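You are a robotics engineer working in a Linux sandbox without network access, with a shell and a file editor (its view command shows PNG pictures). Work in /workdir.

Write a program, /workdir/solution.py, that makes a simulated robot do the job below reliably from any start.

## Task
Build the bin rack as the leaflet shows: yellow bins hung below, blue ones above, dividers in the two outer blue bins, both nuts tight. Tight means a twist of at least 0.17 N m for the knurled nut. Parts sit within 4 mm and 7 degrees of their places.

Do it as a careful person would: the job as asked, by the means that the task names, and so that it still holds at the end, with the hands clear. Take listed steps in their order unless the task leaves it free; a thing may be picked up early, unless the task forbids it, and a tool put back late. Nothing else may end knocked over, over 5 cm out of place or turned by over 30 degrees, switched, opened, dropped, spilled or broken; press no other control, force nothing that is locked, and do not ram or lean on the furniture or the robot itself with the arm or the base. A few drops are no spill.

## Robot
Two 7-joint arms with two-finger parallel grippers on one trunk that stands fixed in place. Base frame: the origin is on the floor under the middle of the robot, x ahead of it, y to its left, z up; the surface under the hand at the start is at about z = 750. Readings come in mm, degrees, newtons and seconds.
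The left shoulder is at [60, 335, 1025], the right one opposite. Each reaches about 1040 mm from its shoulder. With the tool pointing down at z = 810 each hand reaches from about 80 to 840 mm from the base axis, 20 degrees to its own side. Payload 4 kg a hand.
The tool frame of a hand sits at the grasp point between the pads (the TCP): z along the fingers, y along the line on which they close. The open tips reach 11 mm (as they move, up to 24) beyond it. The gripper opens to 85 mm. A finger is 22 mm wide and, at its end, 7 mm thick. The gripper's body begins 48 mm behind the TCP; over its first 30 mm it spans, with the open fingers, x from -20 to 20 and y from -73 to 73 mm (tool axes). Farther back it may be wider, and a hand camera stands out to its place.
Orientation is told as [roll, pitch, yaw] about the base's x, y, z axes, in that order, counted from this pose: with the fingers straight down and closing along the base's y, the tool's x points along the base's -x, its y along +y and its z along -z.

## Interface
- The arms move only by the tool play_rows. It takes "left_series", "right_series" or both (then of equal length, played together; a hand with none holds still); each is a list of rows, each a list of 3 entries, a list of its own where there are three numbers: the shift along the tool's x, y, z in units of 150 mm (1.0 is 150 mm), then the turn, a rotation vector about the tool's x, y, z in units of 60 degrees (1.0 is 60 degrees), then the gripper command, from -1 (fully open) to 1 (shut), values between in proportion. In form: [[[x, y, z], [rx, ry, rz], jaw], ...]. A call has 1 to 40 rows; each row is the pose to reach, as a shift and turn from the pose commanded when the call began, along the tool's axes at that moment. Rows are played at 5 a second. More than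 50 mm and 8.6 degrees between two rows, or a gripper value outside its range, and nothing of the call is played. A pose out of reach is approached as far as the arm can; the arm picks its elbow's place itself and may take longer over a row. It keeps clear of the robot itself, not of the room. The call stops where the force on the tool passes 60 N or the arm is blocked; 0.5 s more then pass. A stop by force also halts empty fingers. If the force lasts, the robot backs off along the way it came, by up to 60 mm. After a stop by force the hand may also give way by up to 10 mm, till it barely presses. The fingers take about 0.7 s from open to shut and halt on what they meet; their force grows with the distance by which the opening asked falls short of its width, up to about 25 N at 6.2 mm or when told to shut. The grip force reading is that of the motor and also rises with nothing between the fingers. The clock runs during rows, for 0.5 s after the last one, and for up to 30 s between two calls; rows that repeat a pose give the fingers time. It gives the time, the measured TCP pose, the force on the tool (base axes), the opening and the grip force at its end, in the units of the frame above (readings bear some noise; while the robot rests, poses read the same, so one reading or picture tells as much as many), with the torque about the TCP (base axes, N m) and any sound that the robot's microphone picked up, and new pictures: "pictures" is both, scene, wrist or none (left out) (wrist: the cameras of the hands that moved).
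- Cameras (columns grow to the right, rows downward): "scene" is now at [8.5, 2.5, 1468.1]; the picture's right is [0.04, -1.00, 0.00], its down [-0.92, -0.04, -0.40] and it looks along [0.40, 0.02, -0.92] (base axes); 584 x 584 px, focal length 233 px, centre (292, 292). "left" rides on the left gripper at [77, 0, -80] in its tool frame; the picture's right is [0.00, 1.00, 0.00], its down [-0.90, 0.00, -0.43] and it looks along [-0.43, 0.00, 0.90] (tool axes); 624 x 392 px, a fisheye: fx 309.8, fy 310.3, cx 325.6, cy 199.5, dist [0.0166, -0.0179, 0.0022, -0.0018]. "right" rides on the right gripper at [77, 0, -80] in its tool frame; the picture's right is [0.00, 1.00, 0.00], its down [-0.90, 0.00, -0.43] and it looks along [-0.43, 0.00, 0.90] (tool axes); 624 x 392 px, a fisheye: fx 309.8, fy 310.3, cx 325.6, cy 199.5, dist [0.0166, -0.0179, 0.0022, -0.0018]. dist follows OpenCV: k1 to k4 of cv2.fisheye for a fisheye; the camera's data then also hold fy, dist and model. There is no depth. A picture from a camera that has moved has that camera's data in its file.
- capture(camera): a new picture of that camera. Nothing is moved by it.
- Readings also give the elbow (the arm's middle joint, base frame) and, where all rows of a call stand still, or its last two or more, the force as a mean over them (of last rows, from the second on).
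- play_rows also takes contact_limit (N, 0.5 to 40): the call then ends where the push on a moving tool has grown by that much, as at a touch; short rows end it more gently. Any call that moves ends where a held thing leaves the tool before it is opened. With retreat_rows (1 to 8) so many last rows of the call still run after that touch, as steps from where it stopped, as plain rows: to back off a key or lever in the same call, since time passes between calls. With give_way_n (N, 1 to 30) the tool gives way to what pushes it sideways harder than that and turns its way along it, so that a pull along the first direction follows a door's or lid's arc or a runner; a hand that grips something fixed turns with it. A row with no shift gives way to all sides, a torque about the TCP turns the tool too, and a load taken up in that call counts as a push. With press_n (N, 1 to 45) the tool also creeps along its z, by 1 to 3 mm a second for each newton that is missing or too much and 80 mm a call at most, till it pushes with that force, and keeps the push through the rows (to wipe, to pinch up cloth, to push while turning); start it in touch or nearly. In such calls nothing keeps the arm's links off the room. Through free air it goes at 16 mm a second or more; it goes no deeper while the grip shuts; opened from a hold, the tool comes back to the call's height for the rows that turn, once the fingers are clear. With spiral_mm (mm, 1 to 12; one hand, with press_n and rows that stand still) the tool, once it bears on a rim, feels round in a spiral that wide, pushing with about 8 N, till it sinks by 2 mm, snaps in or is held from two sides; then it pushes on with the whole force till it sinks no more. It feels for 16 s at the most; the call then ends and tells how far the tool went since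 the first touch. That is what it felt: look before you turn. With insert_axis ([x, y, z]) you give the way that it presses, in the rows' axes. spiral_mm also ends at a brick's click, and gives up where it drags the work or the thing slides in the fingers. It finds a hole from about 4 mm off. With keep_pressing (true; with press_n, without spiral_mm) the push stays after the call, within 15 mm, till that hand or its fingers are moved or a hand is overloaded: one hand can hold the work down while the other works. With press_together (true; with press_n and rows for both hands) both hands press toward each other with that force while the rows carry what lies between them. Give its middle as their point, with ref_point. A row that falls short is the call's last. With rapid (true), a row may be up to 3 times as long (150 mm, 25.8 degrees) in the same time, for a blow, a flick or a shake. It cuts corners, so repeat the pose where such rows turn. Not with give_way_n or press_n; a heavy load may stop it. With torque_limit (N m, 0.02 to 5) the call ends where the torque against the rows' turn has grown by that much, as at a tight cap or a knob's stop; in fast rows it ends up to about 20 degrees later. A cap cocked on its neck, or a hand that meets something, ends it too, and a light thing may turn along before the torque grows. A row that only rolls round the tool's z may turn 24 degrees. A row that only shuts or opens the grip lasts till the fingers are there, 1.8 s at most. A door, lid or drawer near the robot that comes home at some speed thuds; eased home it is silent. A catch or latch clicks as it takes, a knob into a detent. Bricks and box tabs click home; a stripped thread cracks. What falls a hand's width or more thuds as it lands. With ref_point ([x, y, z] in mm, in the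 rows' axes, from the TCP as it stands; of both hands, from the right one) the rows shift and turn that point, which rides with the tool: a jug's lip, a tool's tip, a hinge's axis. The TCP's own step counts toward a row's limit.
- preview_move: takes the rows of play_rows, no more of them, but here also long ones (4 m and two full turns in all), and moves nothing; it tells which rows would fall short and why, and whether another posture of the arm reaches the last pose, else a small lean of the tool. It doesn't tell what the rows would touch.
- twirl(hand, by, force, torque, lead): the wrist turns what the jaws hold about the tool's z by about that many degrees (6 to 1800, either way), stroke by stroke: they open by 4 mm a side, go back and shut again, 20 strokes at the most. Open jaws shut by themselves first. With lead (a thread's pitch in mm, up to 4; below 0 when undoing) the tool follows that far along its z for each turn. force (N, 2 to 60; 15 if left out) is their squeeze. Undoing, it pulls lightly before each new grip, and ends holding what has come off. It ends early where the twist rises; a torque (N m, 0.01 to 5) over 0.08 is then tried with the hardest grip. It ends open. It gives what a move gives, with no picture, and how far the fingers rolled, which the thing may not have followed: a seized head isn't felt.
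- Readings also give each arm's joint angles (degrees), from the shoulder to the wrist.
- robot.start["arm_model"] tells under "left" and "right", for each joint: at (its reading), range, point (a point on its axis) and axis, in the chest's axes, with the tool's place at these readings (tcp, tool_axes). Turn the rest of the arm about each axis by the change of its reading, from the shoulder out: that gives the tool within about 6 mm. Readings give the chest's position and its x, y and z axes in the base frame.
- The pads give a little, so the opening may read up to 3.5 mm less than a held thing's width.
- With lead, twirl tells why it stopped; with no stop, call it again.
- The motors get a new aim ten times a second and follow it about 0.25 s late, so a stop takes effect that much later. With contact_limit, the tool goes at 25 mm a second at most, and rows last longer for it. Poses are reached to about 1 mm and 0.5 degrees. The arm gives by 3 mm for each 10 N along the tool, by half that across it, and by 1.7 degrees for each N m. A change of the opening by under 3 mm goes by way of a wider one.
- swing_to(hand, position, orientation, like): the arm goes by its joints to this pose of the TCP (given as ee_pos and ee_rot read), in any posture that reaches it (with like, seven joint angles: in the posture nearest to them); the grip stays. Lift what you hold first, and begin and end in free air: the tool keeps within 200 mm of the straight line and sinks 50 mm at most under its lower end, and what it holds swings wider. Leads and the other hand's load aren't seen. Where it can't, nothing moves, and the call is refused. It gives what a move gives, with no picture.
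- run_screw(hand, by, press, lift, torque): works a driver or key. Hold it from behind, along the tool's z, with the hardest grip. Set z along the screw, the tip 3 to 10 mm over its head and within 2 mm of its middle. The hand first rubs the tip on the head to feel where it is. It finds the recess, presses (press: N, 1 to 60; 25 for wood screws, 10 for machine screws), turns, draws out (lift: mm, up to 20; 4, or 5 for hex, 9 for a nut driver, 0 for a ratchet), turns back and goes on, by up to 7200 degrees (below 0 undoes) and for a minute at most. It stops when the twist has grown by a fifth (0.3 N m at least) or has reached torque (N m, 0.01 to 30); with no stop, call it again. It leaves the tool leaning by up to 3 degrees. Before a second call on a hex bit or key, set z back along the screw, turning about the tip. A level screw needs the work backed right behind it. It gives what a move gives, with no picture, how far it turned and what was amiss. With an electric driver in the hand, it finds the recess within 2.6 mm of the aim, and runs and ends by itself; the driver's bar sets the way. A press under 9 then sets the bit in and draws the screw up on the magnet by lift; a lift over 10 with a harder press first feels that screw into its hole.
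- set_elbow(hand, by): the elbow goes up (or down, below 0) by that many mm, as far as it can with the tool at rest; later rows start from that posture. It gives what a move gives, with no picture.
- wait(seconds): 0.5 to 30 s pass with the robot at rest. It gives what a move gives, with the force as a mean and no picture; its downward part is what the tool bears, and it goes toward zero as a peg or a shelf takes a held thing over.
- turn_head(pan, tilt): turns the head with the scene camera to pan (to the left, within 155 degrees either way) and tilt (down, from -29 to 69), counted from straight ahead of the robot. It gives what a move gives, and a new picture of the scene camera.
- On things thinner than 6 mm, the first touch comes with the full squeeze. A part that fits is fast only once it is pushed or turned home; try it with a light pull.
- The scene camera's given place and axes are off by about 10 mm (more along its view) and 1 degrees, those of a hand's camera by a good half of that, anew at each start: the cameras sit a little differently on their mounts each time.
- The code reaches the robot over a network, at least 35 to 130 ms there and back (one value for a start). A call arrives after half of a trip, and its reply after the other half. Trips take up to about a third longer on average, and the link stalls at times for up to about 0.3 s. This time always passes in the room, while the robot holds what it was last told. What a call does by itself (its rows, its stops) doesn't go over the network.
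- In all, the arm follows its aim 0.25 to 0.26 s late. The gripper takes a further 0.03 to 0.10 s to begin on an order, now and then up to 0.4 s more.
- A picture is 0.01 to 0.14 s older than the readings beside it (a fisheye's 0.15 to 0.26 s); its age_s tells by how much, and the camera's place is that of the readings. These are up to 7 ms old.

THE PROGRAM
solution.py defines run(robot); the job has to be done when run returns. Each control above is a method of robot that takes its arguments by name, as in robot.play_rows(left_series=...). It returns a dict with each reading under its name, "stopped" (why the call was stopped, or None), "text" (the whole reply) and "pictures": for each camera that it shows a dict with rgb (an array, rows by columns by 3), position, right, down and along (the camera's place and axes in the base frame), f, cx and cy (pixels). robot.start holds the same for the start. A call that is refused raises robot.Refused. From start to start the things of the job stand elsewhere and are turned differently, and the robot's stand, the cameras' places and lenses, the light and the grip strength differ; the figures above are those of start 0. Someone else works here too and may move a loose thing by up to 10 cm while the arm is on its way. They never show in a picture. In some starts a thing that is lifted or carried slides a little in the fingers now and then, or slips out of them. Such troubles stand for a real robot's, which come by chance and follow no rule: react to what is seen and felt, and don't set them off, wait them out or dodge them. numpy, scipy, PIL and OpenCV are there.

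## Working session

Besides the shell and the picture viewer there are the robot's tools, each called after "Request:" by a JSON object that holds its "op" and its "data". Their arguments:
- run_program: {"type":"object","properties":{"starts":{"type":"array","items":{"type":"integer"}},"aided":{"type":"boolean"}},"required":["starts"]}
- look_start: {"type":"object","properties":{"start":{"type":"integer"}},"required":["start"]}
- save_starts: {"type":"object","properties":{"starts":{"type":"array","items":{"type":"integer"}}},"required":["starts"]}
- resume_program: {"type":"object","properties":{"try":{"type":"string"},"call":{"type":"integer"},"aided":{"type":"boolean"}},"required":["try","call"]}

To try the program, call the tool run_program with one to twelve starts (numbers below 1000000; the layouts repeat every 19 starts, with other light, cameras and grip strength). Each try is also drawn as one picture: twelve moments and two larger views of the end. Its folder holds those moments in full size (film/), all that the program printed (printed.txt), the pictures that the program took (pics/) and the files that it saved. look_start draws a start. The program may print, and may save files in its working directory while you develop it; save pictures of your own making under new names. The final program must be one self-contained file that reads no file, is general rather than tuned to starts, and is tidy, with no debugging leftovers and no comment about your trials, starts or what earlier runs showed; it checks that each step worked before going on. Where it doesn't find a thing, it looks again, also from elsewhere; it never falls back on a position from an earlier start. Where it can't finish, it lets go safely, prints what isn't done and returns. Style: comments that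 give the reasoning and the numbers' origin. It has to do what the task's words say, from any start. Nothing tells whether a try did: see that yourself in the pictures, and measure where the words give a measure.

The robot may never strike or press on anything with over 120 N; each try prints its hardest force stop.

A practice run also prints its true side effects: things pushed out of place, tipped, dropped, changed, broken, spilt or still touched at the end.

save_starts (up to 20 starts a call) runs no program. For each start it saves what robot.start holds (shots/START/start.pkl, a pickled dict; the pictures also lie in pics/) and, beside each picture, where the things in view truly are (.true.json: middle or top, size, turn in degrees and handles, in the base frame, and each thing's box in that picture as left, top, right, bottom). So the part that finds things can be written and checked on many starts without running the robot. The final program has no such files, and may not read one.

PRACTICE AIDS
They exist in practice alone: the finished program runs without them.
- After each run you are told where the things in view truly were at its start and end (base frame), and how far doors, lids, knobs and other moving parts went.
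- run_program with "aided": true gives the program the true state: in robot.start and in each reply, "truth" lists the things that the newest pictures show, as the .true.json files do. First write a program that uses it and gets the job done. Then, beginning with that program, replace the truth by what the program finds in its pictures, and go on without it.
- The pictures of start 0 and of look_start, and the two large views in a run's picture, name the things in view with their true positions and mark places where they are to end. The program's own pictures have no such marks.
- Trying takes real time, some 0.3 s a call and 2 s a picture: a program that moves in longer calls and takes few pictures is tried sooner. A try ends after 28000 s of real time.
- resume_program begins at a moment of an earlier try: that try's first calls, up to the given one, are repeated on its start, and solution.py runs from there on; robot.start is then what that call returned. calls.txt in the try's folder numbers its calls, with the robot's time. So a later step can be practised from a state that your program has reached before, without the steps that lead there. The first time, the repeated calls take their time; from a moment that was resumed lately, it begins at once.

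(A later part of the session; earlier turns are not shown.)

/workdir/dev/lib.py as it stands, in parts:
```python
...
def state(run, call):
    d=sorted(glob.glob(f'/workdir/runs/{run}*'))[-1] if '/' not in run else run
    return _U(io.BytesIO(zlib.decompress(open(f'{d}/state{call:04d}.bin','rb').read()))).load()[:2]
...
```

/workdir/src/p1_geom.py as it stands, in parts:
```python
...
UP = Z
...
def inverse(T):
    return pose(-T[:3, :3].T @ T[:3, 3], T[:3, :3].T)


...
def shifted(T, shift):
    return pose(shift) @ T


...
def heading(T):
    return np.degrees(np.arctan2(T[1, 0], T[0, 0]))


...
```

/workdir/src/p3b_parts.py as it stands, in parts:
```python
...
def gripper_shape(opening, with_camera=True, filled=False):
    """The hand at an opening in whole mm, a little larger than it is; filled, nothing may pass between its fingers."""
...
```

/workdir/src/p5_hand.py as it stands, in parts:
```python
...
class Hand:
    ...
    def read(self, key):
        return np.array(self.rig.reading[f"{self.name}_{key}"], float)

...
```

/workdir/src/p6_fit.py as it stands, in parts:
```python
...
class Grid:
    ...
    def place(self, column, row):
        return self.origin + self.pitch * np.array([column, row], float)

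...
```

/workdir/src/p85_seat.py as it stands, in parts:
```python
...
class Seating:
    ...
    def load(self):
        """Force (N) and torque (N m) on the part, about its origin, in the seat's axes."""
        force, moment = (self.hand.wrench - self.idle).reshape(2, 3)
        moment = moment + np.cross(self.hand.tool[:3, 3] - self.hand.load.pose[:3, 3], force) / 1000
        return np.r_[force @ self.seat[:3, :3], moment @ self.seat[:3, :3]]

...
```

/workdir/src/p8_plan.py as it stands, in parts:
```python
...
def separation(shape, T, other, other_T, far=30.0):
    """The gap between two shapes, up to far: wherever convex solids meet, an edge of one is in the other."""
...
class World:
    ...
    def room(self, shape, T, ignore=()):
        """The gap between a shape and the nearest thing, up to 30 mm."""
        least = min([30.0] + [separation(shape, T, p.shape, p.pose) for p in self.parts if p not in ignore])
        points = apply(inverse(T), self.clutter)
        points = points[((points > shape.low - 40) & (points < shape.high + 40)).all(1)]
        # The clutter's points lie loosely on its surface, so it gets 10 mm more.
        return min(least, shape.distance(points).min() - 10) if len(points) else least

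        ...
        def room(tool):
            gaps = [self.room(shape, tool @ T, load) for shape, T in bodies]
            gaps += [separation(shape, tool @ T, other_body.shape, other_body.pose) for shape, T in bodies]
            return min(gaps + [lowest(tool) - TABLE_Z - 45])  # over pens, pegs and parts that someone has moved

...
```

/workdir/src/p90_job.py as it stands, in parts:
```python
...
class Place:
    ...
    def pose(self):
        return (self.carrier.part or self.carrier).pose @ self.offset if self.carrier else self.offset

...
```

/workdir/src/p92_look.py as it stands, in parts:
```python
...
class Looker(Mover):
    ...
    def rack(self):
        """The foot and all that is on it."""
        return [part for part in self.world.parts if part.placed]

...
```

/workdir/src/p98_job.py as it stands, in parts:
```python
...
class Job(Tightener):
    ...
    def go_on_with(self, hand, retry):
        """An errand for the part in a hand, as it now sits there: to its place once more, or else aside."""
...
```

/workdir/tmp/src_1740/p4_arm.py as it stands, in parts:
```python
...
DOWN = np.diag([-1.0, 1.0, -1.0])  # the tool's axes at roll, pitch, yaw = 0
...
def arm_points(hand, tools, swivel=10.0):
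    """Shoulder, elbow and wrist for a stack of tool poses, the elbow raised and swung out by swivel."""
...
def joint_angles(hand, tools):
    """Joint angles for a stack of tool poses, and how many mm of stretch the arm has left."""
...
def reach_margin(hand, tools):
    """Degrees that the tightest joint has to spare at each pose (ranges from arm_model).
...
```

```bash
cd /workdir; cat src/p7_find.py src/p6_fit.py
```

```text
# ----------------------------------------------------------------------------
# Finding the parts
# ----------------------------------------------------------------------------
# How each part can lie: turns from upright, the usual way first.
RESTS = {"foot": [turn()],
         "bin": [turn(), turn(y=90), turn(y=-90), turn(y=180), turn(x=-78)],
         "rail": [turn(), turn(x=90)],
         "sign": [turn(), turn(x=102)],
         "sleeve": [turn(), turn(x=90)],
         "nut": [turn(), turn(x=180), turn(x=90)],
         "divider": [turn(), turn(x=90)],
         "full holder": [turn()]}
# A true find has at least this share of its edges borne out; chance fits stay below it.
LEAST_SCORE = {"foot": 0.4, "bin": 0.4, "rail": 0.5, "sign": 0.45, "sleeve": 0.45, "nut": 0.45,
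               "divider": 0.45, "full holder": 0.3}
ROUND = ("sleeve", "nut")
GROUNDS = (TABLE_Z, TABLE_Z + 8)  # the table and the boards on it


def colour_share(view, colour):
    """A picture of how surely each pixel has that colour (0 to 1)."""
    if colour not in view.colours:
        r, g, b = cv2.split(view.image)
        top = np.maximum(np.maximum(r, g), b) + 10
        # The brighter quarter of a picture is mostly the table, which serves as white.
        light = top / np.percentile(top[clear_pixels(view) > 0][::7], 75)
        chroma = 1 - (np.minimum(np.minimum(r, g), b) + 10) / top
        # Each ramp runs from what the wood and the table reach under a colour cast to what the part shows.
        glare = np.where(g > 225, 2.0, 1.0)  # overexposed, yellow turns pale
        measure, none, full = {"yellow": (glare * (np.minimum(r, g) - b) / top, 0.28, 0.42),
                               "blue": ((b - np.maximum(r, g)) / top, 0.2, 0.4),
                               "red": ((r - np.maximum(g, b) - np.abs(g - b)) / top, 0.25, 0.42),
                               "black": (np.maximum(light, chroma), 0.55, 0.35),
                               "dark": (np.maximum(light, 1.7 * chroma), 0.95, 0.7),
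                               "grey": (chroma, 0.5, 0.3),
                               "pale": (np.maximum(chroma, 1.15 - light), 0.7, 0.5)}[colour]
        view.colours[colour] = np.clip((measure - none) / (full - none), 0, 1).astype(np.float32)
    return view.colours[colour]


def colour_agreement(part, views, blockers):
    """How much of the part's body shows its colour."""
    points, shares = apply(part.pose, part.shape.core), [np.zeros(1)]
    for view in views:
        seen = in_sight(view, points, [b for b in blockers if b is not part])
        if seen.any():
            shares.append(view.sample(view.project(points[seen])[None], colour_share(view, part.colour))[0])
    return np.concatenate(shares).mean()


def resting(kind, R, x, y, ground):
    return pose([x, y, ground - (SHAPES[kind].corners @ R.T)[:, 2].min()], R)


def overlap(a, b, depth=1.5):
    """Whether two parts reach into each other; a divider may stand in a slot."""
    if a.kind == "divider" and b.kind in ("holder", "bin"):
        return False
    if np.linalg.norm(a.middle - b.middle) > a.shape.radius + b.shape.radius:
        return False
    inside = b.shape.distance(apply(inverse(b.pose) @ a.pose, a.shape.core)) < -depth
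    return inside.any() or np.linalg.norm(a.middle - b.middle) < 0.8 * min(a.shape.radius, b.shape.radius, 20)


class Search:
    """Several views laid over each other on level planes: what lies in a plane comes out sharp."""

    def __init__(self, views, centre, half_size):
        self.views = views
        self.fine = Grid(centre, half_size, 1.5)
        self.grid = Grid(np.add(centre, 0.75), half_size, 3.0)
        self.maps = {}

    def _blend(self, z, picture_of):
        total, weights = 0, 1e-3
        for view in self.views:
            pixels, valid = self.fine.pixels(view, z)
            if valid.any():
                # Near and steep views are sharper, and less of the plane is hidden from them.
                way = view.eye - self.fine.points(z, 4)
                weight = ((way[..., 2] * 350 / (way * way).sum(-1)).clip(0, 1.3) ** 4).astype(np.float32)
                weight = cv2.resize(weight, self.fine.size) * cv2.erode(valid.astype(np.float32), None)
                total, weights = total + picture_of(view, pixels) * weight, weights + weight
        return total / (weights + 0.03) + np.zeros(self.fine.size[::-1], np.float32)

    def _coarse(self, image, blur):
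        image = cv2.GaussianBlur(image, (0, 0), blur)
        scale = np.array([[2, 0, 0.5], [0, 2, 0.5]], float)
        return cv2.warpAffine(image, scale, self.grid.size, flags=cv2.INTER_LINEAR | cv2.WARP_INVERSE_MAP)

    def edges(self, z):
        """Edge directions as doubled angles, so that both sides of an edge count alike."""
        def directions(view, pixels):
            flat = view.sample(pixels)
            dx, dy = cv2.Sobel(flat, -1, 1, 0), cv2.Sobel(flat, -1, 0, 1)
            add = np.ones((1, 3), np.float32)
            doubled = cv2.transform(dx * dx - dy * dy, add) + 2j * cv2.transform(dx * dy, add)
            return doubled / (np.abs(doubled) + (0.3 * cv2.transform(flat, add) + 30) ** 2)

        key = 4 * round(z / 4)
        if key not in self.maps:
            field = self._blend(key, directions).astype(np.complex64)
            self.maps[key] = self._coarse(field.real.copy(), 1.2) + 1j * self._coarse(field.imag.copy(), 1.2)
        return self.maps[key]

    def colour(self, colour, z):
        key = (colour, 8 * round(z / 8))
        if key not in self.maps:
            self.maps[key] = self._coarse(self._blend(key[1], lambda v, p: v.sample(p, colour_share(v, colour))), 1.0)
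        return self.maps[key]

    def bareness(self):
        """How plain the table looks within 9 mm of each place (0 to 1); what no view shows counts as taken."""
        def plain(view, pixels):
            light = np.log(cv2.GaussianBlur(view.sample(pixels), (0, 0), 1.0) + 25)
            slope = cv2.magnitude(cv2.Sobel(light, -1, 1, 0), cv2.Sobel(light, -1, 0, 1)).max(2)
            return 1 / (1 + (slope / 0.35) ** 2)

        return ndimage.minimum_filter(self._coarse(self._blend(TABLE_Z + 4, plain), 1.5), 7)

    def _correlate(self, image, offsets, weights):
        """For every place, the weighted sum of the image at these offsets from it."""
        cells, which = np.unique(np.round(offsets / self.grid.pitch).astype(int), axis=0, return_inverse=True)
        summed = np.zeros(len(cells), image.dtype)
        np.add.at(summed, which.ravel(), weights)
        reach = np.abs(cells).max()
        rows, columns = image.shape
        total = np.zeros(image.shape, np.float32)
        for layer, factors in ((image.real, summed.real), (image.imag, summed.imag))[:1 + np.iscomplexobj(image)]:
            layer = np.pad(layer, reach)
            for (i, j), factor in zip(cells + reach, factors):
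                cv2.scaleAdd(layer[j:j + rows, i:i + columns], float(factor), total, total)
        return total

    def candidates(self, kind, colour, R, count):
        """The likeliest poses of a part lying that way, by its level edges and its colour."""
        shape = SHAPES[kind]
        T = resting(kind, R, 0, 0, 0)
        T[:2, 3] -= apply(T, shape.middle)[:2]
        weights = np.zeros(len(shape.points))
        for eye in ((0, 0, 2000), (400, 0, 900), (-400, 0, 900), (0, 400, 900), (0, -400, 900)):
            index, outline = shape.visible(apply(inverse(T), eye))
            weights[index] += np.where(outline, 1.0, 0.4) * shape.lengths[index]
        points, tangents = apply(T, shape.points), shape.tangents @ R.T
        weights *= (np.abs(tangents[:, 2]) < 0.3) & (points[:, 2] < 60)
        # Edges across a long part are few, yet they alone fix its place along its length.
        across = np.abs(tangents[:, 1]) > 0.7
        weights[across] *= np.sqrt(weights[~across].sum() / weights[across].sum())
        weights = -weights / weights.sum() * (tangents[:, 0] + 1j * tangents[:, 1]) ** 2
        levels = 6 * np.round(points[:, 2] / 6)
        layers = [(weights != 0) & (levels == z) for z in np.unique(levels[weights != 0])]
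        core = apply(T, shape.core)
        upright_round = kind in ROUND and abs(R[2, 2]) > 0.5
        span = 360 if kind in ("foot", "bin") or abs(R[2, 2]) < 0.5 else 180
        best = np.full(self.grid.size[::-1], -1.0, np.float32)
        choice = np.zeros(best.shape + (2,), np.float32)
        for yaw in [0] if upright_round else np.arange(0, span, min(15, np.degrees(5 / shape.radius))):
            Z = turn(z=yaw)
            tint = self._correlate(self.colour(colour, TABLE_Z + 4 + np.median(core[:, 2])), (core @ Z.T)[:, :2],
                                   np.full(len(core), 1 / len(core)))
            for ground in GROUNDS:
                score = tint * sum(self._correlate(self.edges(ground + points[m, 2].mean()), (points[m] @ Z.T)[:, :2],
                                                   weights[m] * np.exp(2j * np.radians(yaw))) for m in layers)
                choice[score > best] = yaw, ground
                best = np.maximum(best, score)
        peaks = np.argwhere((best == ndimage.maximum_filter(best, 5)) & (best > 0.02))
        peaks = sorted(map(tuple, peaks), key=lambda p: -best[p])[:count]
        return [(best[p], pose([*self.grid.place(p[1], p[0]), choice[p][1]], turn(z=choice[p][0])) @ T) for p in peaks]

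    def nearest_views(self, part):
        """The closest views, all of one hand: the two arms' readings differ by a mm or two."""
        views = [v for v in self.views if in_sight(v, part.middle[None], [])[0]] or self.views
        views.sort(key=lambda v: np.linalg.norm(v.eye - part.middle))
        return [v for v in views if v.hand is views[0].hand][:6]

    def judge(self, kind, colour, T, known):
        """Fits a part there, also turned end for end or over, and keeps the better way."""
        middle = SHAPES[kind].middle
        twins = {"bin": [turn(z=180)], "foot": [turn(z=180)], "nut": [turn(x=180)]}.get(kind, [])
        ways = [Part(kind, T @ pose(middle - R @ middle, R), colour) for R in [turn()] + twins]
        for part in ways:
            views = self.nearest_views(part)
            tilt = {"bin": 5.0, "foot": 0.1}.get(kind, 1.0)  # a bin may rest on a board's edge
            part.score = fit(part, views, known, (4, 4, 3, tilt, tilt, 3), (2.5, 2, 1.5, 1.2, 1, 0.8))
            part.score *= colour_agreement(part, views, known)
        if kind == "foot":  # the plate is the same either way round: only the posts tell
            return max(ways, key=lambda foot: self.post_support(foot, known))
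        return max(ways, key=lambda part: part.score)

    def post_support(self, foot, known):
        shares = [np.zeros(1)]
        for view in self.views:
            sight = Sight.of_part(view, foot, known)
            high = sight.points[:, 2] > COLLAR_TOP - 1
            if high.any():
                sight.equations(foot.pose, 1.5)
                shares.append(sight.support[high])
        return np.concatenate(shares).mean()

    def find(self, kind, colour, count, known):
        """Up to count parts of a kind that are none of the known ones, the surest first."""
        judged, found = [], []
        for number, R in enumerate(RESTS[kind]):
            fresh = [T for _, T in self.candidates(kind, colour or COLOURS[kind], R, 40)
                     if not any(overlap(Part(kind, T), other) for other in known)]
            judged += [self.judge(kind, colour, T, known) for T in fresh[:count + (6 if "holder" in kind else 2)]]
            found = []
            for part in sorted(judged, key=lambda p: -p.score):
                if part.score > LEAST_SCORE[kind] and not any(overlap(part, other) for other in known + found):
                    found.append(part)
            # Other ways of lying are tried only while a find is missing or doubtful.
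            if len(found) >= count and found[count - 1].score > LEAST_SCORE[kind] + 0.06:
                break
        return found[:count]

    def clutter(self, pairs, parts):
        """Points of things that stand in the room and are no parts of the kit."""
        points, apart, sine = crossings(pairs)
        points = points[(np.abs(apart) < 2) & (sine > 0.2) & (points[:, 2] > TABLE_Z + 30) & (points[:, 2] < 1080)]
        for part in parts:
            points = points[part.shape.distance(apply(inverse(part.pose), points)) > 25]
        # A false match stands alone; a printed thing gives a crowd of points.
        distinct = np.unique(np.round(points / 6), axis=0) * 6
        crowd = (np.linalg.norm(distinct[:, None] - distinct, axis=2) < 35).sum(1)
        found = [distinct[crowd >= 5]]
        # Big plain bins give no matches, but all views agree on their colour.  They also agree on
        # the air in front of one, so only what is borne from below, or juts out sideways, counts.
        for colour in ("yellow", "blue"):
            solid = np.ones(self.grid.size[::-1], np.uint8)
            for z in TABLE_Z + np.arange(2, 140, 16):
                solid = cv2.dilate(solid, np.ones((7, 1))) & ndimage.binary_fill_holes(self.colour(colour, z) > 0.6)
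                solid[self.grid.cells(np.vstack([apply(part.pose, part.shape.points) for part in parts]))] = 0
                solid = cv2.morphologyEx(solid, cv2.MORPH_OPEN, np.ones((27, 27)))
                core = cv2.erode(solid, None)
                found.append(self.grid.points(z)[core > cv2.erode(core, None)][::3])
        return np.vstack(found)


KIT = (("foot", None, 1), ("bin", "yellow", 4), ("bin", "blue", 4), ("nut", None, 2), ("sleeve", None, 2),
       ("sign", None, 1), ("rail", None, 2), ("full holder", None, 1))


def pieces(part):
    if part.kind != "full holder":
        return [part]
    return [Part("holder", part.pose)] + [Part("divider", part.pose @ pose([0, y, 0])) for y in HOLDER_SLOTS]


# ----------------------------------------------------------------------------
# Fitting models to the edges in pictures
# ----------------------------------------------------------------------------
FULL_CONTRAST = 0.15  # an edge this strong counts fully


class Grid:
    """A level patch of the room as a picture: columns along x, rows along y."""

    def __init__(self, centre, half_size, pitch):
        self.pitch = pitch
        self.origin = np.asarray(centre, float) - half_size
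        self.size = tuple(8 * int(np.ceil(2 * half / pitch / 8)) for half in half_size)

    def place(self, column, row):
        return self.origin + self.pitch * np.array([column, row], float)

    def cells(self, points):
        """The rows and columns of points, kept within the patch."""
        cells = np.clip(np.round((points[..., :2] - self.origin) / self.pitch), 0, np.array(self.size) - 1).astype(int)
        return cells[..., 1], cells[..., 0]

    def points(self, z, every=1):
        x, y = (self.pitch * (np.arange(0, n, every) + (every - 1) / 2) + o for n, o in zip(self.size, self.origin))
        return np.stack(np.broadcast_arrays(x[None], y[:, None], float(z)), -1)

    def pixels(self, view, z):
        """Where the patch, at height z, lies in a view, and where the view shows it."""
        pixels = cv2.resize(view.project(self.points(z, 4)).astype(np.float32), self.size)
        return pixels, view.sample(pixels, clear_pixels(view)) > 0.99


def clear_pixels(view):
    """The part of a picture that shows the room rather than the fingers or the lens's rim."""
    if view.clear is None:
        height, width = view.rgb.shape[:2]
        view.clear = view.shows(np.dstack(np.meshgrid(np.arange(width), np.arange(height)))).astype(np.float32)
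        for solid in gripper_shape(round(view.opening), False).solids:
            corners = solid.corners.copy()
            corners[:, 2] = np.maximum(corners[:, 2], -62)  # farther back they are out of the picture
            outline = cv2.convexHull(view.project(apply(view.tool, corners)).astype(np.int32))
            cv2.fillConvexPoly(view.clear, outline, 0)
            cv2.polylines(view.clear, [outline], True, 0, 9)
    return view.clear


def in_sight(view, points, blockers):
    """Which points the view shows, past the fingers and the other parts."""
    seen = view.shows(view.project(points))
    fingers = gripper_shape(round(view.opening), False)
    for shape, T, grow in [(fingers, view.tool, 0.8)] + [(p.shape, p.pose, 0.3) for p in blockers + view.bodies]:
        if not seen.any():
            break
        back = inverse(T)
        starts, eye = apply(back, points[seen]), apply(back, view.eye)
        way = eye - starts
        share = np.clip(((shape.middle - starts) * way).sum(1) / (way * way).sum(1), 0, 1)
        near = np.linalg.norm(starts + share[:, None] * way - shape.middle, axis=1) < shape.radius + 1
        if near.any():
            starts = starts[near] + 1.5 * unit(way[near])
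            seen[np.flatnonzero(seen)[near]] = ~shape.crosses(starts, eye + 0 * starts, grow)
    return seen


class Sight:
    """The edge samples of one shape that one view shows, and how well the picture bears them out."""

    def __init__(self, view, shape, index, outline):
        self.view = view
        self.points, self.tangents = shape.points[index], shape.tangents[index]
        # Inner edges are often faint or doubled, so the outline counts more.
        self.weights = np.where(outline, 1.0, 0.4) * np.minimum(1, shape.lengths[index] / 2.5)

    @classmethod
    def of_part(cls, view, part, blockers):
        index, outline = part.shape.visible(apply(inverse(part.pose), view.eye))
        seen = in_sight(view, apply(part.pose, part.shape.points[index]), [b for b in blockers if b is not part])
        return cls(view, part.shape, index[seen], outline[seen])

    @classmethod
    def of_pads(cls, view):
        """The ends of the finger pads, where they stand out against the room."""
        pads = pad_shape(round(view.opening, 1))
        index, outline = pads.visible(apply(inverse(view.tool), view.eye))
        points = pads.points[index]
        free = (outline & (points[:, 2] > tip_depth(view.opening) - 24)
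                & (np.abs(points[:, 1]) < view.opening / 2 + 6))
        return cls(view, pads, index[free], outline[free])

    def equations(self, T, blur):
        """Points, their pull (pixels per mm of shift), the misfits and their weights.

        blur, in pixels, is how far off an edge may be and still be taken for the model's.
        """
        view, points = self.view, apply(T, self.points)
        pixels, across, offsets, contrast = view.edges_near(points, self.tangents @ T[:3, :3].T,
                                                            np.ceil(max(3, 2.2 * blur)))
        belief = np.minimum(contrast / FULL_CONTRAST, 1) * np.exp(-offsets ** 2 / (2 * blur ** 2))
        total = belief.sum(1)
        self.support = belief.max(1)
        pull = np.stack([((view.project(points + 0.01 * e) - pixels) * across).sum(1) / 0.01 for e in np.eye(3)], 1)
        return points, pull, (belief * offsets).sum(1) / (total + 1e-9), self.weights * total / (total + 0.1)


def twist_columns(points, pull, centre):
    return np.c_[pull, np.radians(np.cross(points - centre, pull))]


def fit(part, views, blockers, spread, blurs=(3, 2, 1.4, 1, 0.7, 0.7), frame=None, riders=()):
    """Moves the part onto the edges in the views and gives the share of its edges that they bear out.

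    spread: how far its pose may be off (mm and degrees), along and about the axes of frame,
    or else the base's axes through its middle.  The riders move with it and their edges count too.
    """
    frame = pose(part.middle) if frame is None else frame
    group = {member: member.pose for member in (part, *riders)}
    basis = np.kron(np.eye(2), frame[:3, :3]) * np.asarray(spread, float)
    moved, sights, part.seen = np.zeros(6), [], 0.0
    for step, blur in enumerate(blurs):
        if step % 3 == 0:
            sights = [(member, Sight.of_part(view, member, blockers)) for member in group for view in views]
            sights = [(member, sight) for member, sight in sights if len(sight.points) > 4]
            if not sights:
                return 0.0
        H, g = np.zeros((6, 6)), np.zeros(6)
        for member, sight in sights:
            points, pull, misfit, weight = sight.equations(member.pose, blur)
            J = twist_columns(points, pull, frame[:3, 3] + basis[:3] @ moved) @ basis
            H += J.T @ (J * weight[:, None])
            g += J.T @ (weight * misfit)
        # Neighbouring samples share their errors, hence a noise of 1.5 pixels; the soft
        # matching holds a step back, hence the 1.3.
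        moved += 1.3 * np.linalg.solve(H / 1.5 ** 2 + np.eye(6), g / 1.5 ** 2 - moved)
        for member, first in group.items():
            member.pose = nudged(first, basis @ moved, frame[:3, 3])
    part.seen = sum(sight.weights.sum() for _, sight in sights)
    return sum(sight.weights @ sight.support for _, sight in sights) / part.seen


def find_mount(views):
    """A first guess of the camera's place on the tool, from where the pads show."""
    sights = [Sight.of_pads(view) for view in views]
    best = np.zeros(3)
    for pitch, count in ((2.0, 7), (0.7, 3)):  # the camera may be some 12 mm off its given place
        shifts = best + pitch * np.array(list(itertools.product(range(-count, count + 1), repeat=3)))
        score = 0
        for sight in sights:
            view = sight.view
            light = np.log(cv2.GaussianBlur(view.image.mean(2), (0, 0), 1.3 * pitch) + 15)
            slope = np.dstack([cv2.Sobel(light, -1, 1, 0), cv2.Sobel(light, -1, 0, 1)]) * pitch
            points = apply(view.tool, sight.points[::2])
            along = unit(view.project(points + sight.tangents[::2] @ view.tool[:3, :3].T) - view.project(points))
            found = view.sample(view.project(points - (shifts @ view.tool[:3, :3].T)[:, None]), slope)
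            score = score + np.minimum(np.abs(found[..., 0] * along[:, 1] - found[..., 1] * along[:, 0]), 2).mean(1)
        best = shifts[np.argmax(score)]
    return shifted(MOUNT, best)


def matched_rays(views):
    """Pairs of rays, in camera axes, to the same spots in two views: (view, view, rays, rays)."""
    sift, found = cv2.SIFT_create(1500, contrastThreshold=0.02), []
    for view in views:
        # Laid flat on the table, a spot looks much the same from anywhere.
        grid = Grid(view.on_plane([view.centre[0], 130.0], TABLE_Z)[:2], (420, 420), 1.3)
        pixels, valid = grid.pixels(view, TABLE_Z + 25)
        grey = view.sample(pixels).mean(2)
        grey = np.clip(128 * (grey / max(np.median(grey[valid]), 1)) ** 0.7, 0, 255).astype(np.uint8)
        spots, codes = sift.detectAndCompute(grey, cv2.erode(valid.astype(np.uint8), np.ones((9, 9))))
        if len(spots) > 10:
            spots = view.sample(np.array([[s.pt for s in spots]]), pixels)[0]
            found.append((view, view.camera_rays(spots), codes))
    pairs = []
    for (a, rays_a, codes_a), (b, rays_b, codes_b) in itertools.combinations(found, 2):
        good = [(m.queryIdx, m.trainIdx) for m, n in cv2.BFMatcher().knnMatch(codes_a, codes_b, 2)
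                if m.distance < 0.75 * n.distance]
        if good and np.linalg.norm(a.eye - b.eye) > 60:
            i, j = np.array(good).T
            pairs.append((a, b, rays_a[i], rays_b[j]))
    return pairs


def crossings(pairs):
    """Where the matched rays pass each other, how far apart, and the sine of their angle."""
    columns = []
    for a, b, rays_a, rays_b in pairs:
        u, v, base = rays_a @ a.camera[:3, :3].T, rays_b @ b.camera[:3, :3].T, b.eye - a.eye
        normal = np.cross(u, v)
        sine = np.maximum(np.linalg.norm(normal, axis=1), 1e-3)
        depth = (np.cross(base, v) * normal).sum(1) / sine ** 2
        columns.append((a.eye + u * depth[:, None], normal @ base / sine, sine))
    return (np.concatenate(c) for c in zip(*columns))


def level_mount(mount, views, pairs):
    """Turns the camera about the pads, which it already sees aright, till matched rays meet."""
    def turned(angles):
        trial = nudged(mount, np.r_[0, 0, 0, angles], np.array([0.0, 0.0, 15.0]))
        for view in views:
            view.set_mount(trial)
        return trial

    turned(np.zeros(3))
    points, apart, sine = crossings(pairs)
    likely = (np.abs(apart) < 15) & (sine > 0.15) & (np.abs(points[:, 2] - TABLE_Z - 100) < 130)

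    def misfit(angles):
        turned(angles)
        return np.r_[list(crossings(pairs))[1][likely], angles]

    return turned(least_squares(misfit, np.zeros(3), loss="cauchy", f_scale=1.5, diff_step=1e-3).x)


def calibrate(mount, views, parts, blurs=(3, 2.5, 2, 1.5, 1.2, 1, 0.8, 0.7, 0.7)):
    """The camera's pose on the tool at which the pads and the parts agree best in all views."""
    size = 6 + 6 * len(parts)
    # A step's cost: the mount and the parts may move, but by a few mm and degrees at a time.
    damping = np.diag(np.tile([0.3, 0.3, 0.3, 1.0, 1.0, 1.0], len(parts) + 1))
    for step, blur in enumerate(blurs):
        for view in views:
            view.set_mount(mount)
        if step % 3 == 0:
            sights = [(None, Sight.of_pads(view)) for view in views]
            sights += [(i, Sight.of_part(view, part, parts)) for view in views for i, part in enumerate(parts)
                       if np.linalg.norm(part.middle - view.eye) < 480]
        H, g = damping.copy(), np.zeros(size)
        for i, sight in sights:
            if len(sight.points) < 5:
                continue
            view = sight.view
            points, pull, misfit, weight = sight.equations(view.tool if i is None else parts[i].pose, blur)
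            J, columns = -twist_columns(points, pull, view.eye) @ np.kron(np.eye(2), view.camera[:3, :3]), np.arange(6)
            if i is not None:
                J, columns = np.c_[J, twist_columns(points, pull, parts[i].middle)], np.r_[0:6, 6 * i + 6:6 * i + 12]
            H[np.ix_(columns, columns)] += J.T @ (J * weight[:, None])
            g[columns] += J.T @ (weight * misfit)
        steps = 1.3 * np.linalg.solve(H, g).reshape(-1, 6)
        mount = mount @ pose(steps[0, :3], turn(*steps[0, 3:]))
        for part, change in zip(parts, steps[1:]):
            part.pose = nudged(part.pose, change, part.middle)
    for view in views:
        view.set_mount(mount)
    return mount
```

```bash
cd /workdir; cat src/p3a_shape.py; for s in 37 33 29 30 32; do echo == $s; grep -E 'PLAN|SETBACK|DETOUR|short' runs/033_start$s/dev.txt | cut -c1-260 | grep -B1 -E 'DETOUR|SETBACK|short' | head -24; done
```

```text
# ----------------------------------------------------------------------------
# Shapes: unions of convex prisms
# ----------------------------------------------------------------------------
class Prism:
    """A convex outline drawn out from lo to hi along one axis (0, 1, 2 = x, y, z).

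    The outline lies in the other two axes, taken in their order.  The side
    edges of a round prism show only where they form its outline.
    """

    def __init__(self, outline, lo, hi, axis=2, round_=False):
        outline = np.array(outline, float)
        lo, hi = min(lo, hi), max(lo, hi)
        low, high = (np.insert(outline, axis, level, axis=1) for level in (lo, hi))
        self.corners = np.vstack([low, high])
        along = np.eye(3)[axis]
        sides = unit(np.cross(np.roll(low, -1, 0) - low, along))
        sides *= np.sign(((low - low.mean(0)) * sides).sum(1))[:, None]
        self.planes = np.vstack([np.c_[sides, -(sides * low).sum(1)],
                                 np.r_[-along, lo], np.r_[along, -hi]])
        self.edges = []  # (start, end, normals of the two faces, smooth)
        for i, normal in enumerate(sides):
            j = (i + 1) % len(sides)
            self.edges += [(low[i], low[j], (normal, -along), False),
                           (high[i], high[j], (normal, along), False),
                           (low[j], high[j], (normal, sides[j]), round_)]


def box(x, y, z):
    return Prism([(x[0], y[0]), (x[1], y[0]), (x[1], y[1]), (x[0], y[1])], *z)


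def oval(x, y, rx, ry, count=24):
    a = np.arange(count) * 2 * np.pi / count
    grow = 2 / (1 + np.cos(np.pi / count))  # the polygon straddles the true curve
    return np.c_[x + grow * rx * np.cos(a), y + grow * ry * np.sin(a)]


def cylinder(x, y, radius, z, count=24):
    return Prism(oval(x, y, radius, radius, count), *z, round_=True)


def rim(outline, z, facing):
    """The edges round the mouth of a hole in a level face."""
    points = np.c_[outline, np.full(len(outline), z)]
    normal = UP * facing
    return [(p, q, (normal, normal), False) for p, q in zip(points, np.roll(points, -1, 0))]


class Shape:
    """Solids with sample points along the edges that their union really has."""

    def __init__(self, solids, rims=(), spacing=2.5):
        self.solids = solids
        self.planes = np.vstack([s.planes for s in solids])
        self.starts = np.cumsum([0] + [len(s.planes) for s in solids[:-1]])
        self.corners = np.vstack([s.corners for s in solids])
        self.low, self.high = self.corners.min(0), self.corners.max(0)
        self.middle = (self.low + self.high) / 2
        self.radius = np.linalg.norm(self.corners - self.middle, axis=1).max()
        # Points spread through the body, where its colour shows from any side.
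        self.core = np.vstack([c.mean(0) + share * (c[::max(1, len(c) // 12)] - c.mean(0))
                               for c in (s.corners for s in solids) for share in (0.3, 0.7)])
        rows = []
        for p, q, normals, smooth in [e for s in solids for e in s.edges] + list(rims):
            length = np.linalg.norm(q - p)
            count = max(1, round(length / spacing))
            rows += [(p + (q - p) * (i + 0.5) / count, unit(q - p), normals, smooth, length / count)
                     for i in range(count)]
        points, tangents, normals, smooth, lengths = (np.array(c) for c in zip(*rows))
        # An edge of one solid is no edge of the union where another solid carries on
        # one of its faces or covers it.
        a, b = normals[:, 0], normals[:, 1]
        is_rim = (a * b).sum(1) > 0.999
        on_a, on_b = np.cross(tangents, a), np.cross(tangents, b)
        on_a *= np.sign((on_a * b).sum(1))[:, None]
        on_b *= np.sign((on_b * a).sum(1))[:, None]
        buried = ((self.distance(points + 0.6 * on_a - 0.02 * a) < 0)
                  | (self.distance(points + 0.6 * on_b - 0.02 * b) < 0)
                  | (self.distance(points + 0.1 * (a + b)) < 0))
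        self.keep = is_rim | ~buried
        self.points, self.tangents, self.normals, self.smooth, self.lengths = (
            c[self.keep] for c in (points, tangents, normals, smooth, lengths))

    def distance(self, points):
        """Signed distance to the nearest solid; beyond a corner it errs on the short side."""
        heights = points @ self.planes[:, :3].T + self.planes[:, 3]
        return np.maximum.reduceat(heights, self.starts, axis=1).min(1)

    def crosses(self, starts, ends, grow=0.0):
        """Which of the straight paths pass through the shape, grown by so many mm."""
        height = starts @ self.planes[:, :3].T + self.planes[:, 3] - grow
        rate = (ends - starts) @ self.planes[:, :3].T
        t = -height / np.where(np.abs(rate) < 1e-9, 1e-9, rate)
        enter = np.maximum.reduceat(np.where(rate <= -1e-9, t, 0.0), self.starts, axis=1)
        leave = np.minimum.reduceat(np.where(rate > -1e-9, t, 1.0), self.starts, axis=1)
        return (np.maximum(enter, 0) < np.minimum(leave, 1)).any(1)

    def visible(self, eye):
        """Indices of the edge samples seen from eye, and which of them form the outline."""
        facing = np.einsum("nij,nj->ni", self.normals, eye - self.points) > 0
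        contour = facing[:, 0] != facing[:, 1]
        index = np.flatnonzero(contour | (facing.all(1) & ~self.smooth))
        points = self.points[index]
        index = index[~self.crosses(points, eye + 0 * points, -0.1)]
        points = self.points[index] + 0.3 * unit(self.normals[index].sum(1))
        return index, contour[index] & ~self.crosses(points, 2 * points - eye, -0.1)
== 37
#99 t255 PLAN yellow bin [541 280 777] L10/0=0.5
#127 t313 SETBACK the yellow bin does not sit in its place
#139 t336 PLAN yellow bin [653 281 777] L10/15=0.8
#149 t370 DETOUR left
#152 t385 SETBACK no free way
#152 t385 PLAN yellow bin [421 489 1060] L10/16=0.7
#152 t385 DETOUR left
#152 t385 SETBACK no free way
#152 t385 PLAN yellow bin [421 489 1060] L10/16=0.7
#152 t385 DETOUR left
#152 t385 SETBACK no free way
--
#204 t506 PLAN yellow bin [541 204 776] L10/0=1.1
#210 t521 DETOUR left
#212 t528 SETBACK no free way
#212 t528 PLAN yellow bin [376 546 1054] L10/0=1.1
#212 t528 DETOUR left
#212 t528 SETBACK no free way
#212 t528 PLAN yellow bin [376 546 1054] L10/0=1.1
#212 t528 DETOUR left
#212 t528 SETBACK no free way
--
#236 t594 PLAN yellow bin [447 -42 769] L10/15=0.8
#240 t607 SETBACK the yellow bin is not where it was
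== 33
#124 t292 PLAN yellow bin [423 508 767] L10/15=0.8
#130 t310 DETOUR left
#133 t325 SETBACK no free way
#133 t325 PLAN yellow bin [374 545 1059] L10/15=0.8
#133 t325 DETOUR left
#133 t325 SETBACK no free way
#133 t325 PLAN yellow bin [374 545 1059] L10/15=0.8
#133 t325 DETOUR left
#133 t325 SETBACK no free way
== 29
#127 t288 PLAN yellow bin [599 262 776] L10/0=1.0
#131 t302 SETBACK the yellow bin is not where it was
--
#256 t604 PLAN sleeve [761 -110 765] R20/30=3.3
#258 t618 DETOUR right
#258 t618 SETBACK no free way
#283 t684 PLAN sleeve [761 -113 766] R20/40=3.3
#294 t734 SETBACK the fingers met something at the sleeve
#307 t762 PLAN sleeve [760 -112 768] R20/30=3.3
#311 t791 DETOUR right
#311 t791 SETBACK no free way
#336 t855 PLAN sleeve [760 -113 766] R20/30=3.3
#339 t880 DETOUR right
#349 t911 DETOUR right
--
#492 t1201 PLAN blue bin [486 336 775] L10/15=0.7
#503 t1230 SETBACK the blue bin slipped out of the fingers
== 30
#95 t232 PLAN yellow bin [649 117 776] L10/0=1.1
#101 t249 DETOUR left
#126 t304 PLAN yellow bin [646 193 776] L10/15=1.4
#133 t327 DETOUR left
#136 t342 SETBACK no free way
--
#445 t1020 PLAN blue bin [526 -199 769] R10/15=0.9
#449 t1033 SETBACK the blue bin is not where it was
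--
#656 t1645 PLAN nut [760 -207 758] R16/165>L24/25=8.1
#705 t1841 SETBACK the nut does not show on its stud
#730 t1938 SETBACK the nut does not show on its stud
#765 t2066 SETBACK the nut does not show on its stud
#784 t2132 SETBACK the nut does not show on its stud
#803 t2172 SETBACK the nut does not show on its stud
#828 t2260 SETBACK the nut does not show on its stud
#847 t2304 SETBACK the nut does not show on its stud
#866 t2348 SETBACK the nut does not show on its stud
#887 t2394 SETBACK the nut does not show on its stud
== 32
#124 t298 PLAN yellow bin [413 417 775] L10/15=0.8
#126 t306 SETBACK the yellow bin is not where it was
--
#167 t388 PLAN yellow bin [423 478 769] L10/15=0.8
#173 t405 DETOUR left
#176 t417 SETBACK no free way
#176 t417 PLAN yellow bin [374 545 1061] L10/15=0.9
#176 t417 DETOUR left
#176 t417 SETBACK no free way
#176 t417 PLAN yellow bin [374 545 1061] L10/15=0.9
#176 t417 DETOUR left
#176 t417 SETBACK no free way
--
#226 t528 PLAN sleeve [384 -260 775] R20/30=2.3
#234 t577 SETBACK the sleeve slipped out of the fingers
--
#498 t1152 PLAN divider [662 231 781] L3/0=0.8
#510 t1193 SETBACK the divider slipped out of the fingers
--
#558 t1290 PLAN divider [622 -48 864] R3/0=0.8
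#563 t1309 SETBACK the divider is not where it was
#589 t1385 PLAN divider [661 535 775] L3/15=1.6
#597 t1415 SETBACK the grip on the divider reads 0.0 mm
#608 t1436 PLAN divider [663 232 781] L3/15=1.8
```

```bash
cd /workdir; export OMP_NUM_THREADS=1; ls runs/033_start37/state0* | head -30 | tr '\n' ' '; cat >> dev/lib.py <<'EOF'
def fake_reading(job):
    """Readings made up from the hands' aims, for offline planning."""
    r={}
    for h in job.rig.hands:
        R=h.aim[:3,:3]@DOWN
        r[f'{h.name}_ee_pos']=h.aim[:3,3]; r[f'{h.name}_ee_rot']=Rotation.from_matrix(R).as_euler('xyz',degrees=True)
        r[f'{h.name}_gripper_width']=h.grasp.width if h.load else h.order
        r[f'{h.name}_elbow']=arm_points(h.name,h.aim[None])[1][0]
        r[f'{h.name}_joint angles']=joint_angles(h.name,h.aim[None])[0][0]
        h.offsets=[]
    job.rig.reading=r
EOF
cat > dev/t_route.py <<'EOF'
exec(open('/workdir/dev/lib.py').read())
job,x=state(sys.argv[1],int(sys.argv[2])); fake_reading(job)
hand=[h for h in job.rig.hands if h.load][0]
hand.tries=0
e=job.go_on_with(hand,True); place=e.place
hand.grip = hand.grip @ inverse(inverse(place.pose) @ e.put.to)
goal=place.pose @ pose(place.lead) @ inverse(hand.grip)
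print('start',hand.aim[:3,3],joint_angles(hand.name,hand.aim[None])[0],'goal',goal[:3,3],goal[:3,2],joint_angles(hand.name,goal[None])[0])
W=job.world; load=[hand.load]
print('foot',job.rack[0].pose[:3,3],heading(job.rack[0].pose), 'place',place.offset[:3,3])
bodies = [(gripper_shape(round(max(hand.opening, hand.order)), filled=True), np.eye(4)),(hand.load.shape,hand.grip)]
for h in range(0,200,15):
    T=shifted(goal,h*UP)
    print(h,[round(W.room(s,T@B,load),1) for s,B in bodies],reach_margin(hand.name,T[None]),joint_angles(hand.name,T[None])[0], [ (str(p),round(separation(s,T@B,p.shape,p.pose),1)) for s,B in bodies for p in W.parts if p is not hand.load and separation(s,T@B,p.shape,p.pose)<29])
EOF
python dev/t_route.py 033_start37 152; python dev/t_route.py 033_start33 133
```

```text
runs/033_start37/state0000.bin runs/033_start37/state0010.bin runs/033_start37/state0027.bin runs/033_start37/state0066.bin runs/033_start37/state0079.bin runs/033_start37/state0099.bin runs/033_start37/state0107.bin runs/033_start37/state0127.bin runs/033_start37/state0139.bin runs/033_start37/state0152.bin runs/033_start37/state0155.bin runs/033_start37/state0175.bin runs/033_start37/state0186.bin runs/033_start37/state0204.bin runs/033_start37/state0212.bin runs/033_start37/state0215.bin runs/033_start37/state0236.bin runs/033_start37/state0240.bin runs/033_start37/state0254.bin runs/033_start37/state0265.bin runs/033_start37/state0285.bin runs/033_start37/state0293.bin runs/033_start37/state0327.bin runs/033_start37/state0338.bin runs/033_start37/state0373.bin runs/033_start37/state0387.bin runs/033_start37/state0422.bin runs/033_start37/state0433.bin runs/033_start37/state0453.bin runs/033_start37/state0463.bin start [ 399.84  519.46 1080.07] [[-57.26  12.31 -36.33  88.61   7.37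  81.47 160.4 ]] goal [676.84 102.24 844.01] [ 0.27  0.   -0.96] [[ 16.89  48.79 -13.08  73.07  22.62  46.6  141.46]]
foot [577.28 109.95 749.85] 0.2820050383742017 place [102.  -36.1  -1.6]
0 [np.float64(10.0), np.float64(8.8)] [33.54] [[ 16.89  48.79 -13.08  73.07  22.62  46.6  141.46]] [('foot', np.float64(24.3)), ('rail', np.float64(10.0)), ('foot', np.float64(17.2)), ('yellow bin', np.float64(13.7)), ('rail', np.float64(8.8))]
15 [np.float64(18.6), np.float64(8.8)] [32.79] [[ 16.84  47.71 -13.23  72.22  21.95  48.44 142.21]] [('foot', np.float64(24.2)), ('rail', np.float64(18.6)), ('foot', np.float64(17.2)), ('yellow bin', np.float64(14.1)), ('rail', np.float64(8.8))]
30 [np.float64(24.2), np.float64(17.2)] [32.06] [[ 16.81  46.69 -13.38  71.27  21.31  50.32 142.94]] [('foot', np.float64(24.2)), ('rail', np.float64(28.5)), ('foot', np.float64(17.2)), ('yellow bin', np.float64(19.4)), ('rail', np.float64(23.8))]
45 [np.float64(24.1), np.float64(17.2)] [31.36] [[ 16.78  45.73 -13.51  70.21  20.71  52.26 143.64]] [('foot', np.float64(24.1)), ('foot', np.float64(17.2))]
60 [np.float64(24.0), np.float64(17.2)] [30.67] [[ 16.78  44.82 -13.63  69.03  20.15  54.24 144.33]] [('foot', np.float64(24.0)), ('foot', np.float64(17.2))]
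75 [np.float64(24.0), np.float64(17.2)] [30.01] [[ 16.79  43.99 -13.74  67.74  19.62  56.28 144.99]] [('foot', np.float64(24.0)), ('foot', np.float64(17.2))]
90 [np.float64(23.9), np.float64(17.2)] [29.36] [[ 16.82  43.22 -13.82  66.33  19.13  58.37 145.64]] [('foot', np.float64(23.9)), ('foot', np.float64(17.2))]
105 [np.float64(24.4), np.float64(17.2)] [28.73] [[ 16.87  42.52 -13.89  64.8   18.66  60.5  146.27]] [('foot', np.float64(24.4)), ('foot', np.float64(17.2))]
120 [30.0, np.float64(17.4)] [28.11] [[ 16.94  41.9  -13.94  63.14  18.24  62.7  146.89]] [('foot', np.float64(17.4))]
135 [30.0, 30.0] [27.5] [[ 17.04  41.35 -13.96  61.34  17.84  64.95 147.5 ]] []
150 [30.0, 30.0] [26.89] [[ 17.17  40.89 -13.95  59.4   17.47  67.26 148.11]] []
165 [30.0, 30.0] [26.29] [[ 17.33  40.52 -13.92  57.31  17.13  69.64 148.71]] []
180 [30.0, 30.0] [25.69] [[ 17.52  40.24 -13.85  55.04  16.83  72.08 149.31]] []
195 [30.0, 30.0] [25.09] [[ 17.75  40.06 -13.76  52.59  16.55  74.61 149.91]] []
start [ 400.07  519.92 1080.07] [[-57.22  12.35 -36.21  88.55   7.34  81.46 160.56]] goal [564.33 124.17 844.91] [-0.02  0.26 -0.97] [[ 23.12  49.42 -12.95  71.33  22.99  71.15  42.7 ]]
foot [581.59  25.5  749.49] -84.77787360399766 place [-102.   -36.1   -1.6]
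0 [np.float64(11.1), np.float64(8.8)] [45.85] [[ 23.12  49.42 -12.95  71.33  22.99  71.15  42.7 ]] [('foot', np.float64(24.1)), ('rail', np.float64(11.1)), ('foot', np.float64(17.2)), ('yellow bin', np.float64(14.2)), ('rail', np.float64(8.8))]
15 [np.float64(18.6), np.float64(8.8)] [44.03] [[ 23.08  48.36 -13.1   70.47  22.64  72.97  43.3 ]] [('foot', np.float64(24.1)), ('rail', np.float64(18.6)), ('foot', np.float64(17.2)), ('yellow bin', np.float64(14.2)), ('rail', np.float64(8.8))]
30 [np.float64(24.2), np.float64(17.2)] [42.16] [[ 23.06  47.36 -13.23  69.49  22.32  74.84  43.9 ]] [('foot', np.float64(24.2)), ('foot', np.float64(17.2)), ('yellow bin', np.float64(18.7)), ('rail', np.float64(23.8))]
45 [np.float64(24.2), np.float64(17.2)] [40.24] [[ 23.05  46.43 -13.35  68.4   22.02  76.76  44.51]] [('foot', np.float64(24.2)), ('foot', np.float64(17.2))]
60 [np.float64(24.2), np.float64(17.2)] [38.26] [[ 23.05  45.55 -13.46  67.2   21.74  78.74  45.12]] [('foot', np.float64(24.2)), ('foot', np.float64(17.2))]
75 [np.float64(24.2), np.float64(17.2)] [36.24] [[ 23.07  44.74 -13.55  65.88  21.48  80.76  45.74]] [('foot', np.float64(24.2)), ('foot', np.float64(17.2))]
90 [np.float64(24.2), np.float64(17.2)] [34.17] [[ 23.11  44.   -13.63  64.44  21.26  82.83  46.36]] [('foot', np.float64(24.2)), ('foot', np.float64(17.2))]
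105 [np.float64(24.3), np.float64(17.2)] [32.05] [[ 23.18  43.34 -13.68  62.87  21.05  84.95  46.99]] [('foot', np.float64(24.3)), ('foot', np.float64(17.2))]
120 [30.0, np.float64(17.4)] [29.88] [[ 23.26  42.74 -13.71  61.17  20.88  87.12  47.64]] [('foot', np.float64(17.4))]
135 [30.0, 30.0] [27.64] [[ 23.37  42.23 -13.72  59.33  20.74  89.36  48.3 ]] []
150 [30.0, 30.0] [25.35] [[ 23.51  41.81 -13.71  57.34  20.62  91.65  48.98]] []
165 [30.0, 30.0] [22.99] [[ 23.69  41.47 -13.66  55.18  20.55  94.01  49.68]] []
180 [30.0, 30.0] [20.55] [[ 23.89  41.23 -13.59  52.84  20.51  96.45  50.41]] []
195 [30.0, 30.0] [18.03] [[ 24.13  41.11 -13.48  50.3   20.51  98.97  51.17]] []
```

```bash
cd /workdir; grep -hE 'twirl|NUT|STANCE' runs/033_start19/dev.txt | cut -c1-330 | head -12; echo; grep -hE 'twirl|NUT|STANCE' runs/033_start30/dev.txt | cut -c1-300 | head -14; grep -n SNAP runs/033_start30/dev.txt | tail -32 | tr '\n' ' '
```

```text
#609 t1328 STANCE right [0. 0. -1.] [-0.56 0.83 0. ]
#611 t1335 NUT nut [532.5 -173.9 904.4] d [-0.46 0.33 0.14 0. 0. 0. ] 0.85 seen 44 o130
  #613 twirl {'hand': 'right', 'by': 900, 'force': 15, 'torque': 0.26, 'lead': 1.25} | fingers rolled: 900.0 / strokes: 6
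#615 t1408 NUT nut [532.3 -173.3 901.4] d [-0.98 -0. 0.07 0. 0. 0. ] 0.80 seen 44 o131
  #617 twirl {'hand': 'right', 'by': 900, 'force': 15, 'torque': 0.26, 'lead': 1.25} | fingers rolled: 900.0 / strokes: 6
#619 t1480 NUT nut [532.3 -173.5 898.4] d [-0.8 0.01 0.14 0. 0. 0. ] 0.72 seen 44 o132
  #621 twirl {'hand': 'right', 'by': 900, 'force': 15, 'torque': 0.26, 'lead': 1.25} | fingers rolled: 364.0 / strokes: 5 / stopped: the twist at the wrist rose to the torque asked for
#622 t1530 NUT nut [532.3 -173.3 897.2] d [-1.04 0.03 0.08 0. 0. 0. ] 0.80 seen 45 o133
  #624 twirl {'hand': 'right', 'by': 900, 'force': 15, 'torque': 0.26, 'lead': 1.25} | fingers rolled: 2.0 / strokes: 2 / stopped: the twist at the wrist rose to the torque asked for
#625 t1544 NUT nut [532.1 -173.2 897.2] d [-1.03 -0.2 0.03 0. 0. 0. ] 0.81 seen 44 o134
#626 t1546 NUT END True 1.93
#660 t1623 STANCE left [0. 0. -1.] [0.38 0.92 0. ]

#638 t1421 STANCE right [0. 0. -1.] [-0.76 0.65 0. ]
#640 t1427 NUT nut [478.3 -50.9 902.9] d [-0.71 0.56 0.6 0. 0. 0. ] 0.66 seen 43 o146
  #642 twirl {'hand': 'right', 'by': 900, 'force': 15, 'torque': 0.26, 'lead': 1.25} | fingers rolled: 900.0 / strokes: 6
#644 t1501 NUT nut [477.6 -50.7 900.3] d [-1.31 0.86 0.53 0. 0. 0. ] 0.66 seen 45 o147
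  #646 twirl {'hand': 'right', 'by': 900, 'force': 15, 'torque': 0.26, 'lead': 1.25} | fingers rolled: 900.0 / strokes: 6
#648 t1574 NUT nut [477.7 -50.7 897.5] d [-1.23 0.89 0.34 0. 0. 0. ] 0.72 seen 45 o148
  #650 twirl {'hand': 'right', 'by': 900, 'force': 15, 'torque': 0.26, 'lead': 1.25} | fingers rolled: 366.0 / strokes: 5 / stopped: the twist at the wrist rose to the torque asked for
#652 t1628 NUT nut [477.7 -50.4 896.5] d [-1.16 1.15 0.26 0. 0. 0. ] 0.74 seen 45 o149
  #654 twirl {'hand': 'right', 'by': 900, 'force': 15, 'torque': 0.26, 'lead': 1.25} | fingers rolled: 17.0 / strokes: 2 / stopped: the twist at the wrist rose to the torque asked for
#655 t1643 NUT nut [477.6 -50.1 896.7] d [-1.14 1.49 0.23 0. 0. 0. ] 0.79 seen 44 o150
#656 t1645 NUT END True 3.38
#693 t1739 STANCE left [0.25 -0.11 -0.96] [0.4 0.91 -0. ]
#695 t1743 NUT nut [768.2 21.6 903.1] d [-0.82 0.63 0.24 0. 0. 0. ] 0.77 seen 44 o161
  #697 twirl {'hand': 'left', 'by': 300, 'force': 15, 'torque': 0.26, 'lead': 1.25} | fingers rolled: 300.0 / strokes: 3
408:SNAP 445 412:SNAP 449 424:SNAP 461 433:SNAP 470 449:SNAP 488 458:SNAP 502 482:SNAP 526 491:SNAP 541 515:SNAP 565 523:SNAP 579 559:SNAP 614 568:SNAP 625 579:SNAP 638 591:SNAP 656 606:SNAP 678 619:SNAP 693 629:SNAP 705 634:SNAP 720 642:SNAP 730 657:SNAP 756 663:SNAP 765 668:SNAP 778 674:SNAP 784 679:SNAP 797 685:SNAP 803 690:SNAP 818 698:SNAP 828 703:SNAP 841 709:SNAP 847 714:SNAP 860 720:SNAP 866 725:SNAP 881 
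```

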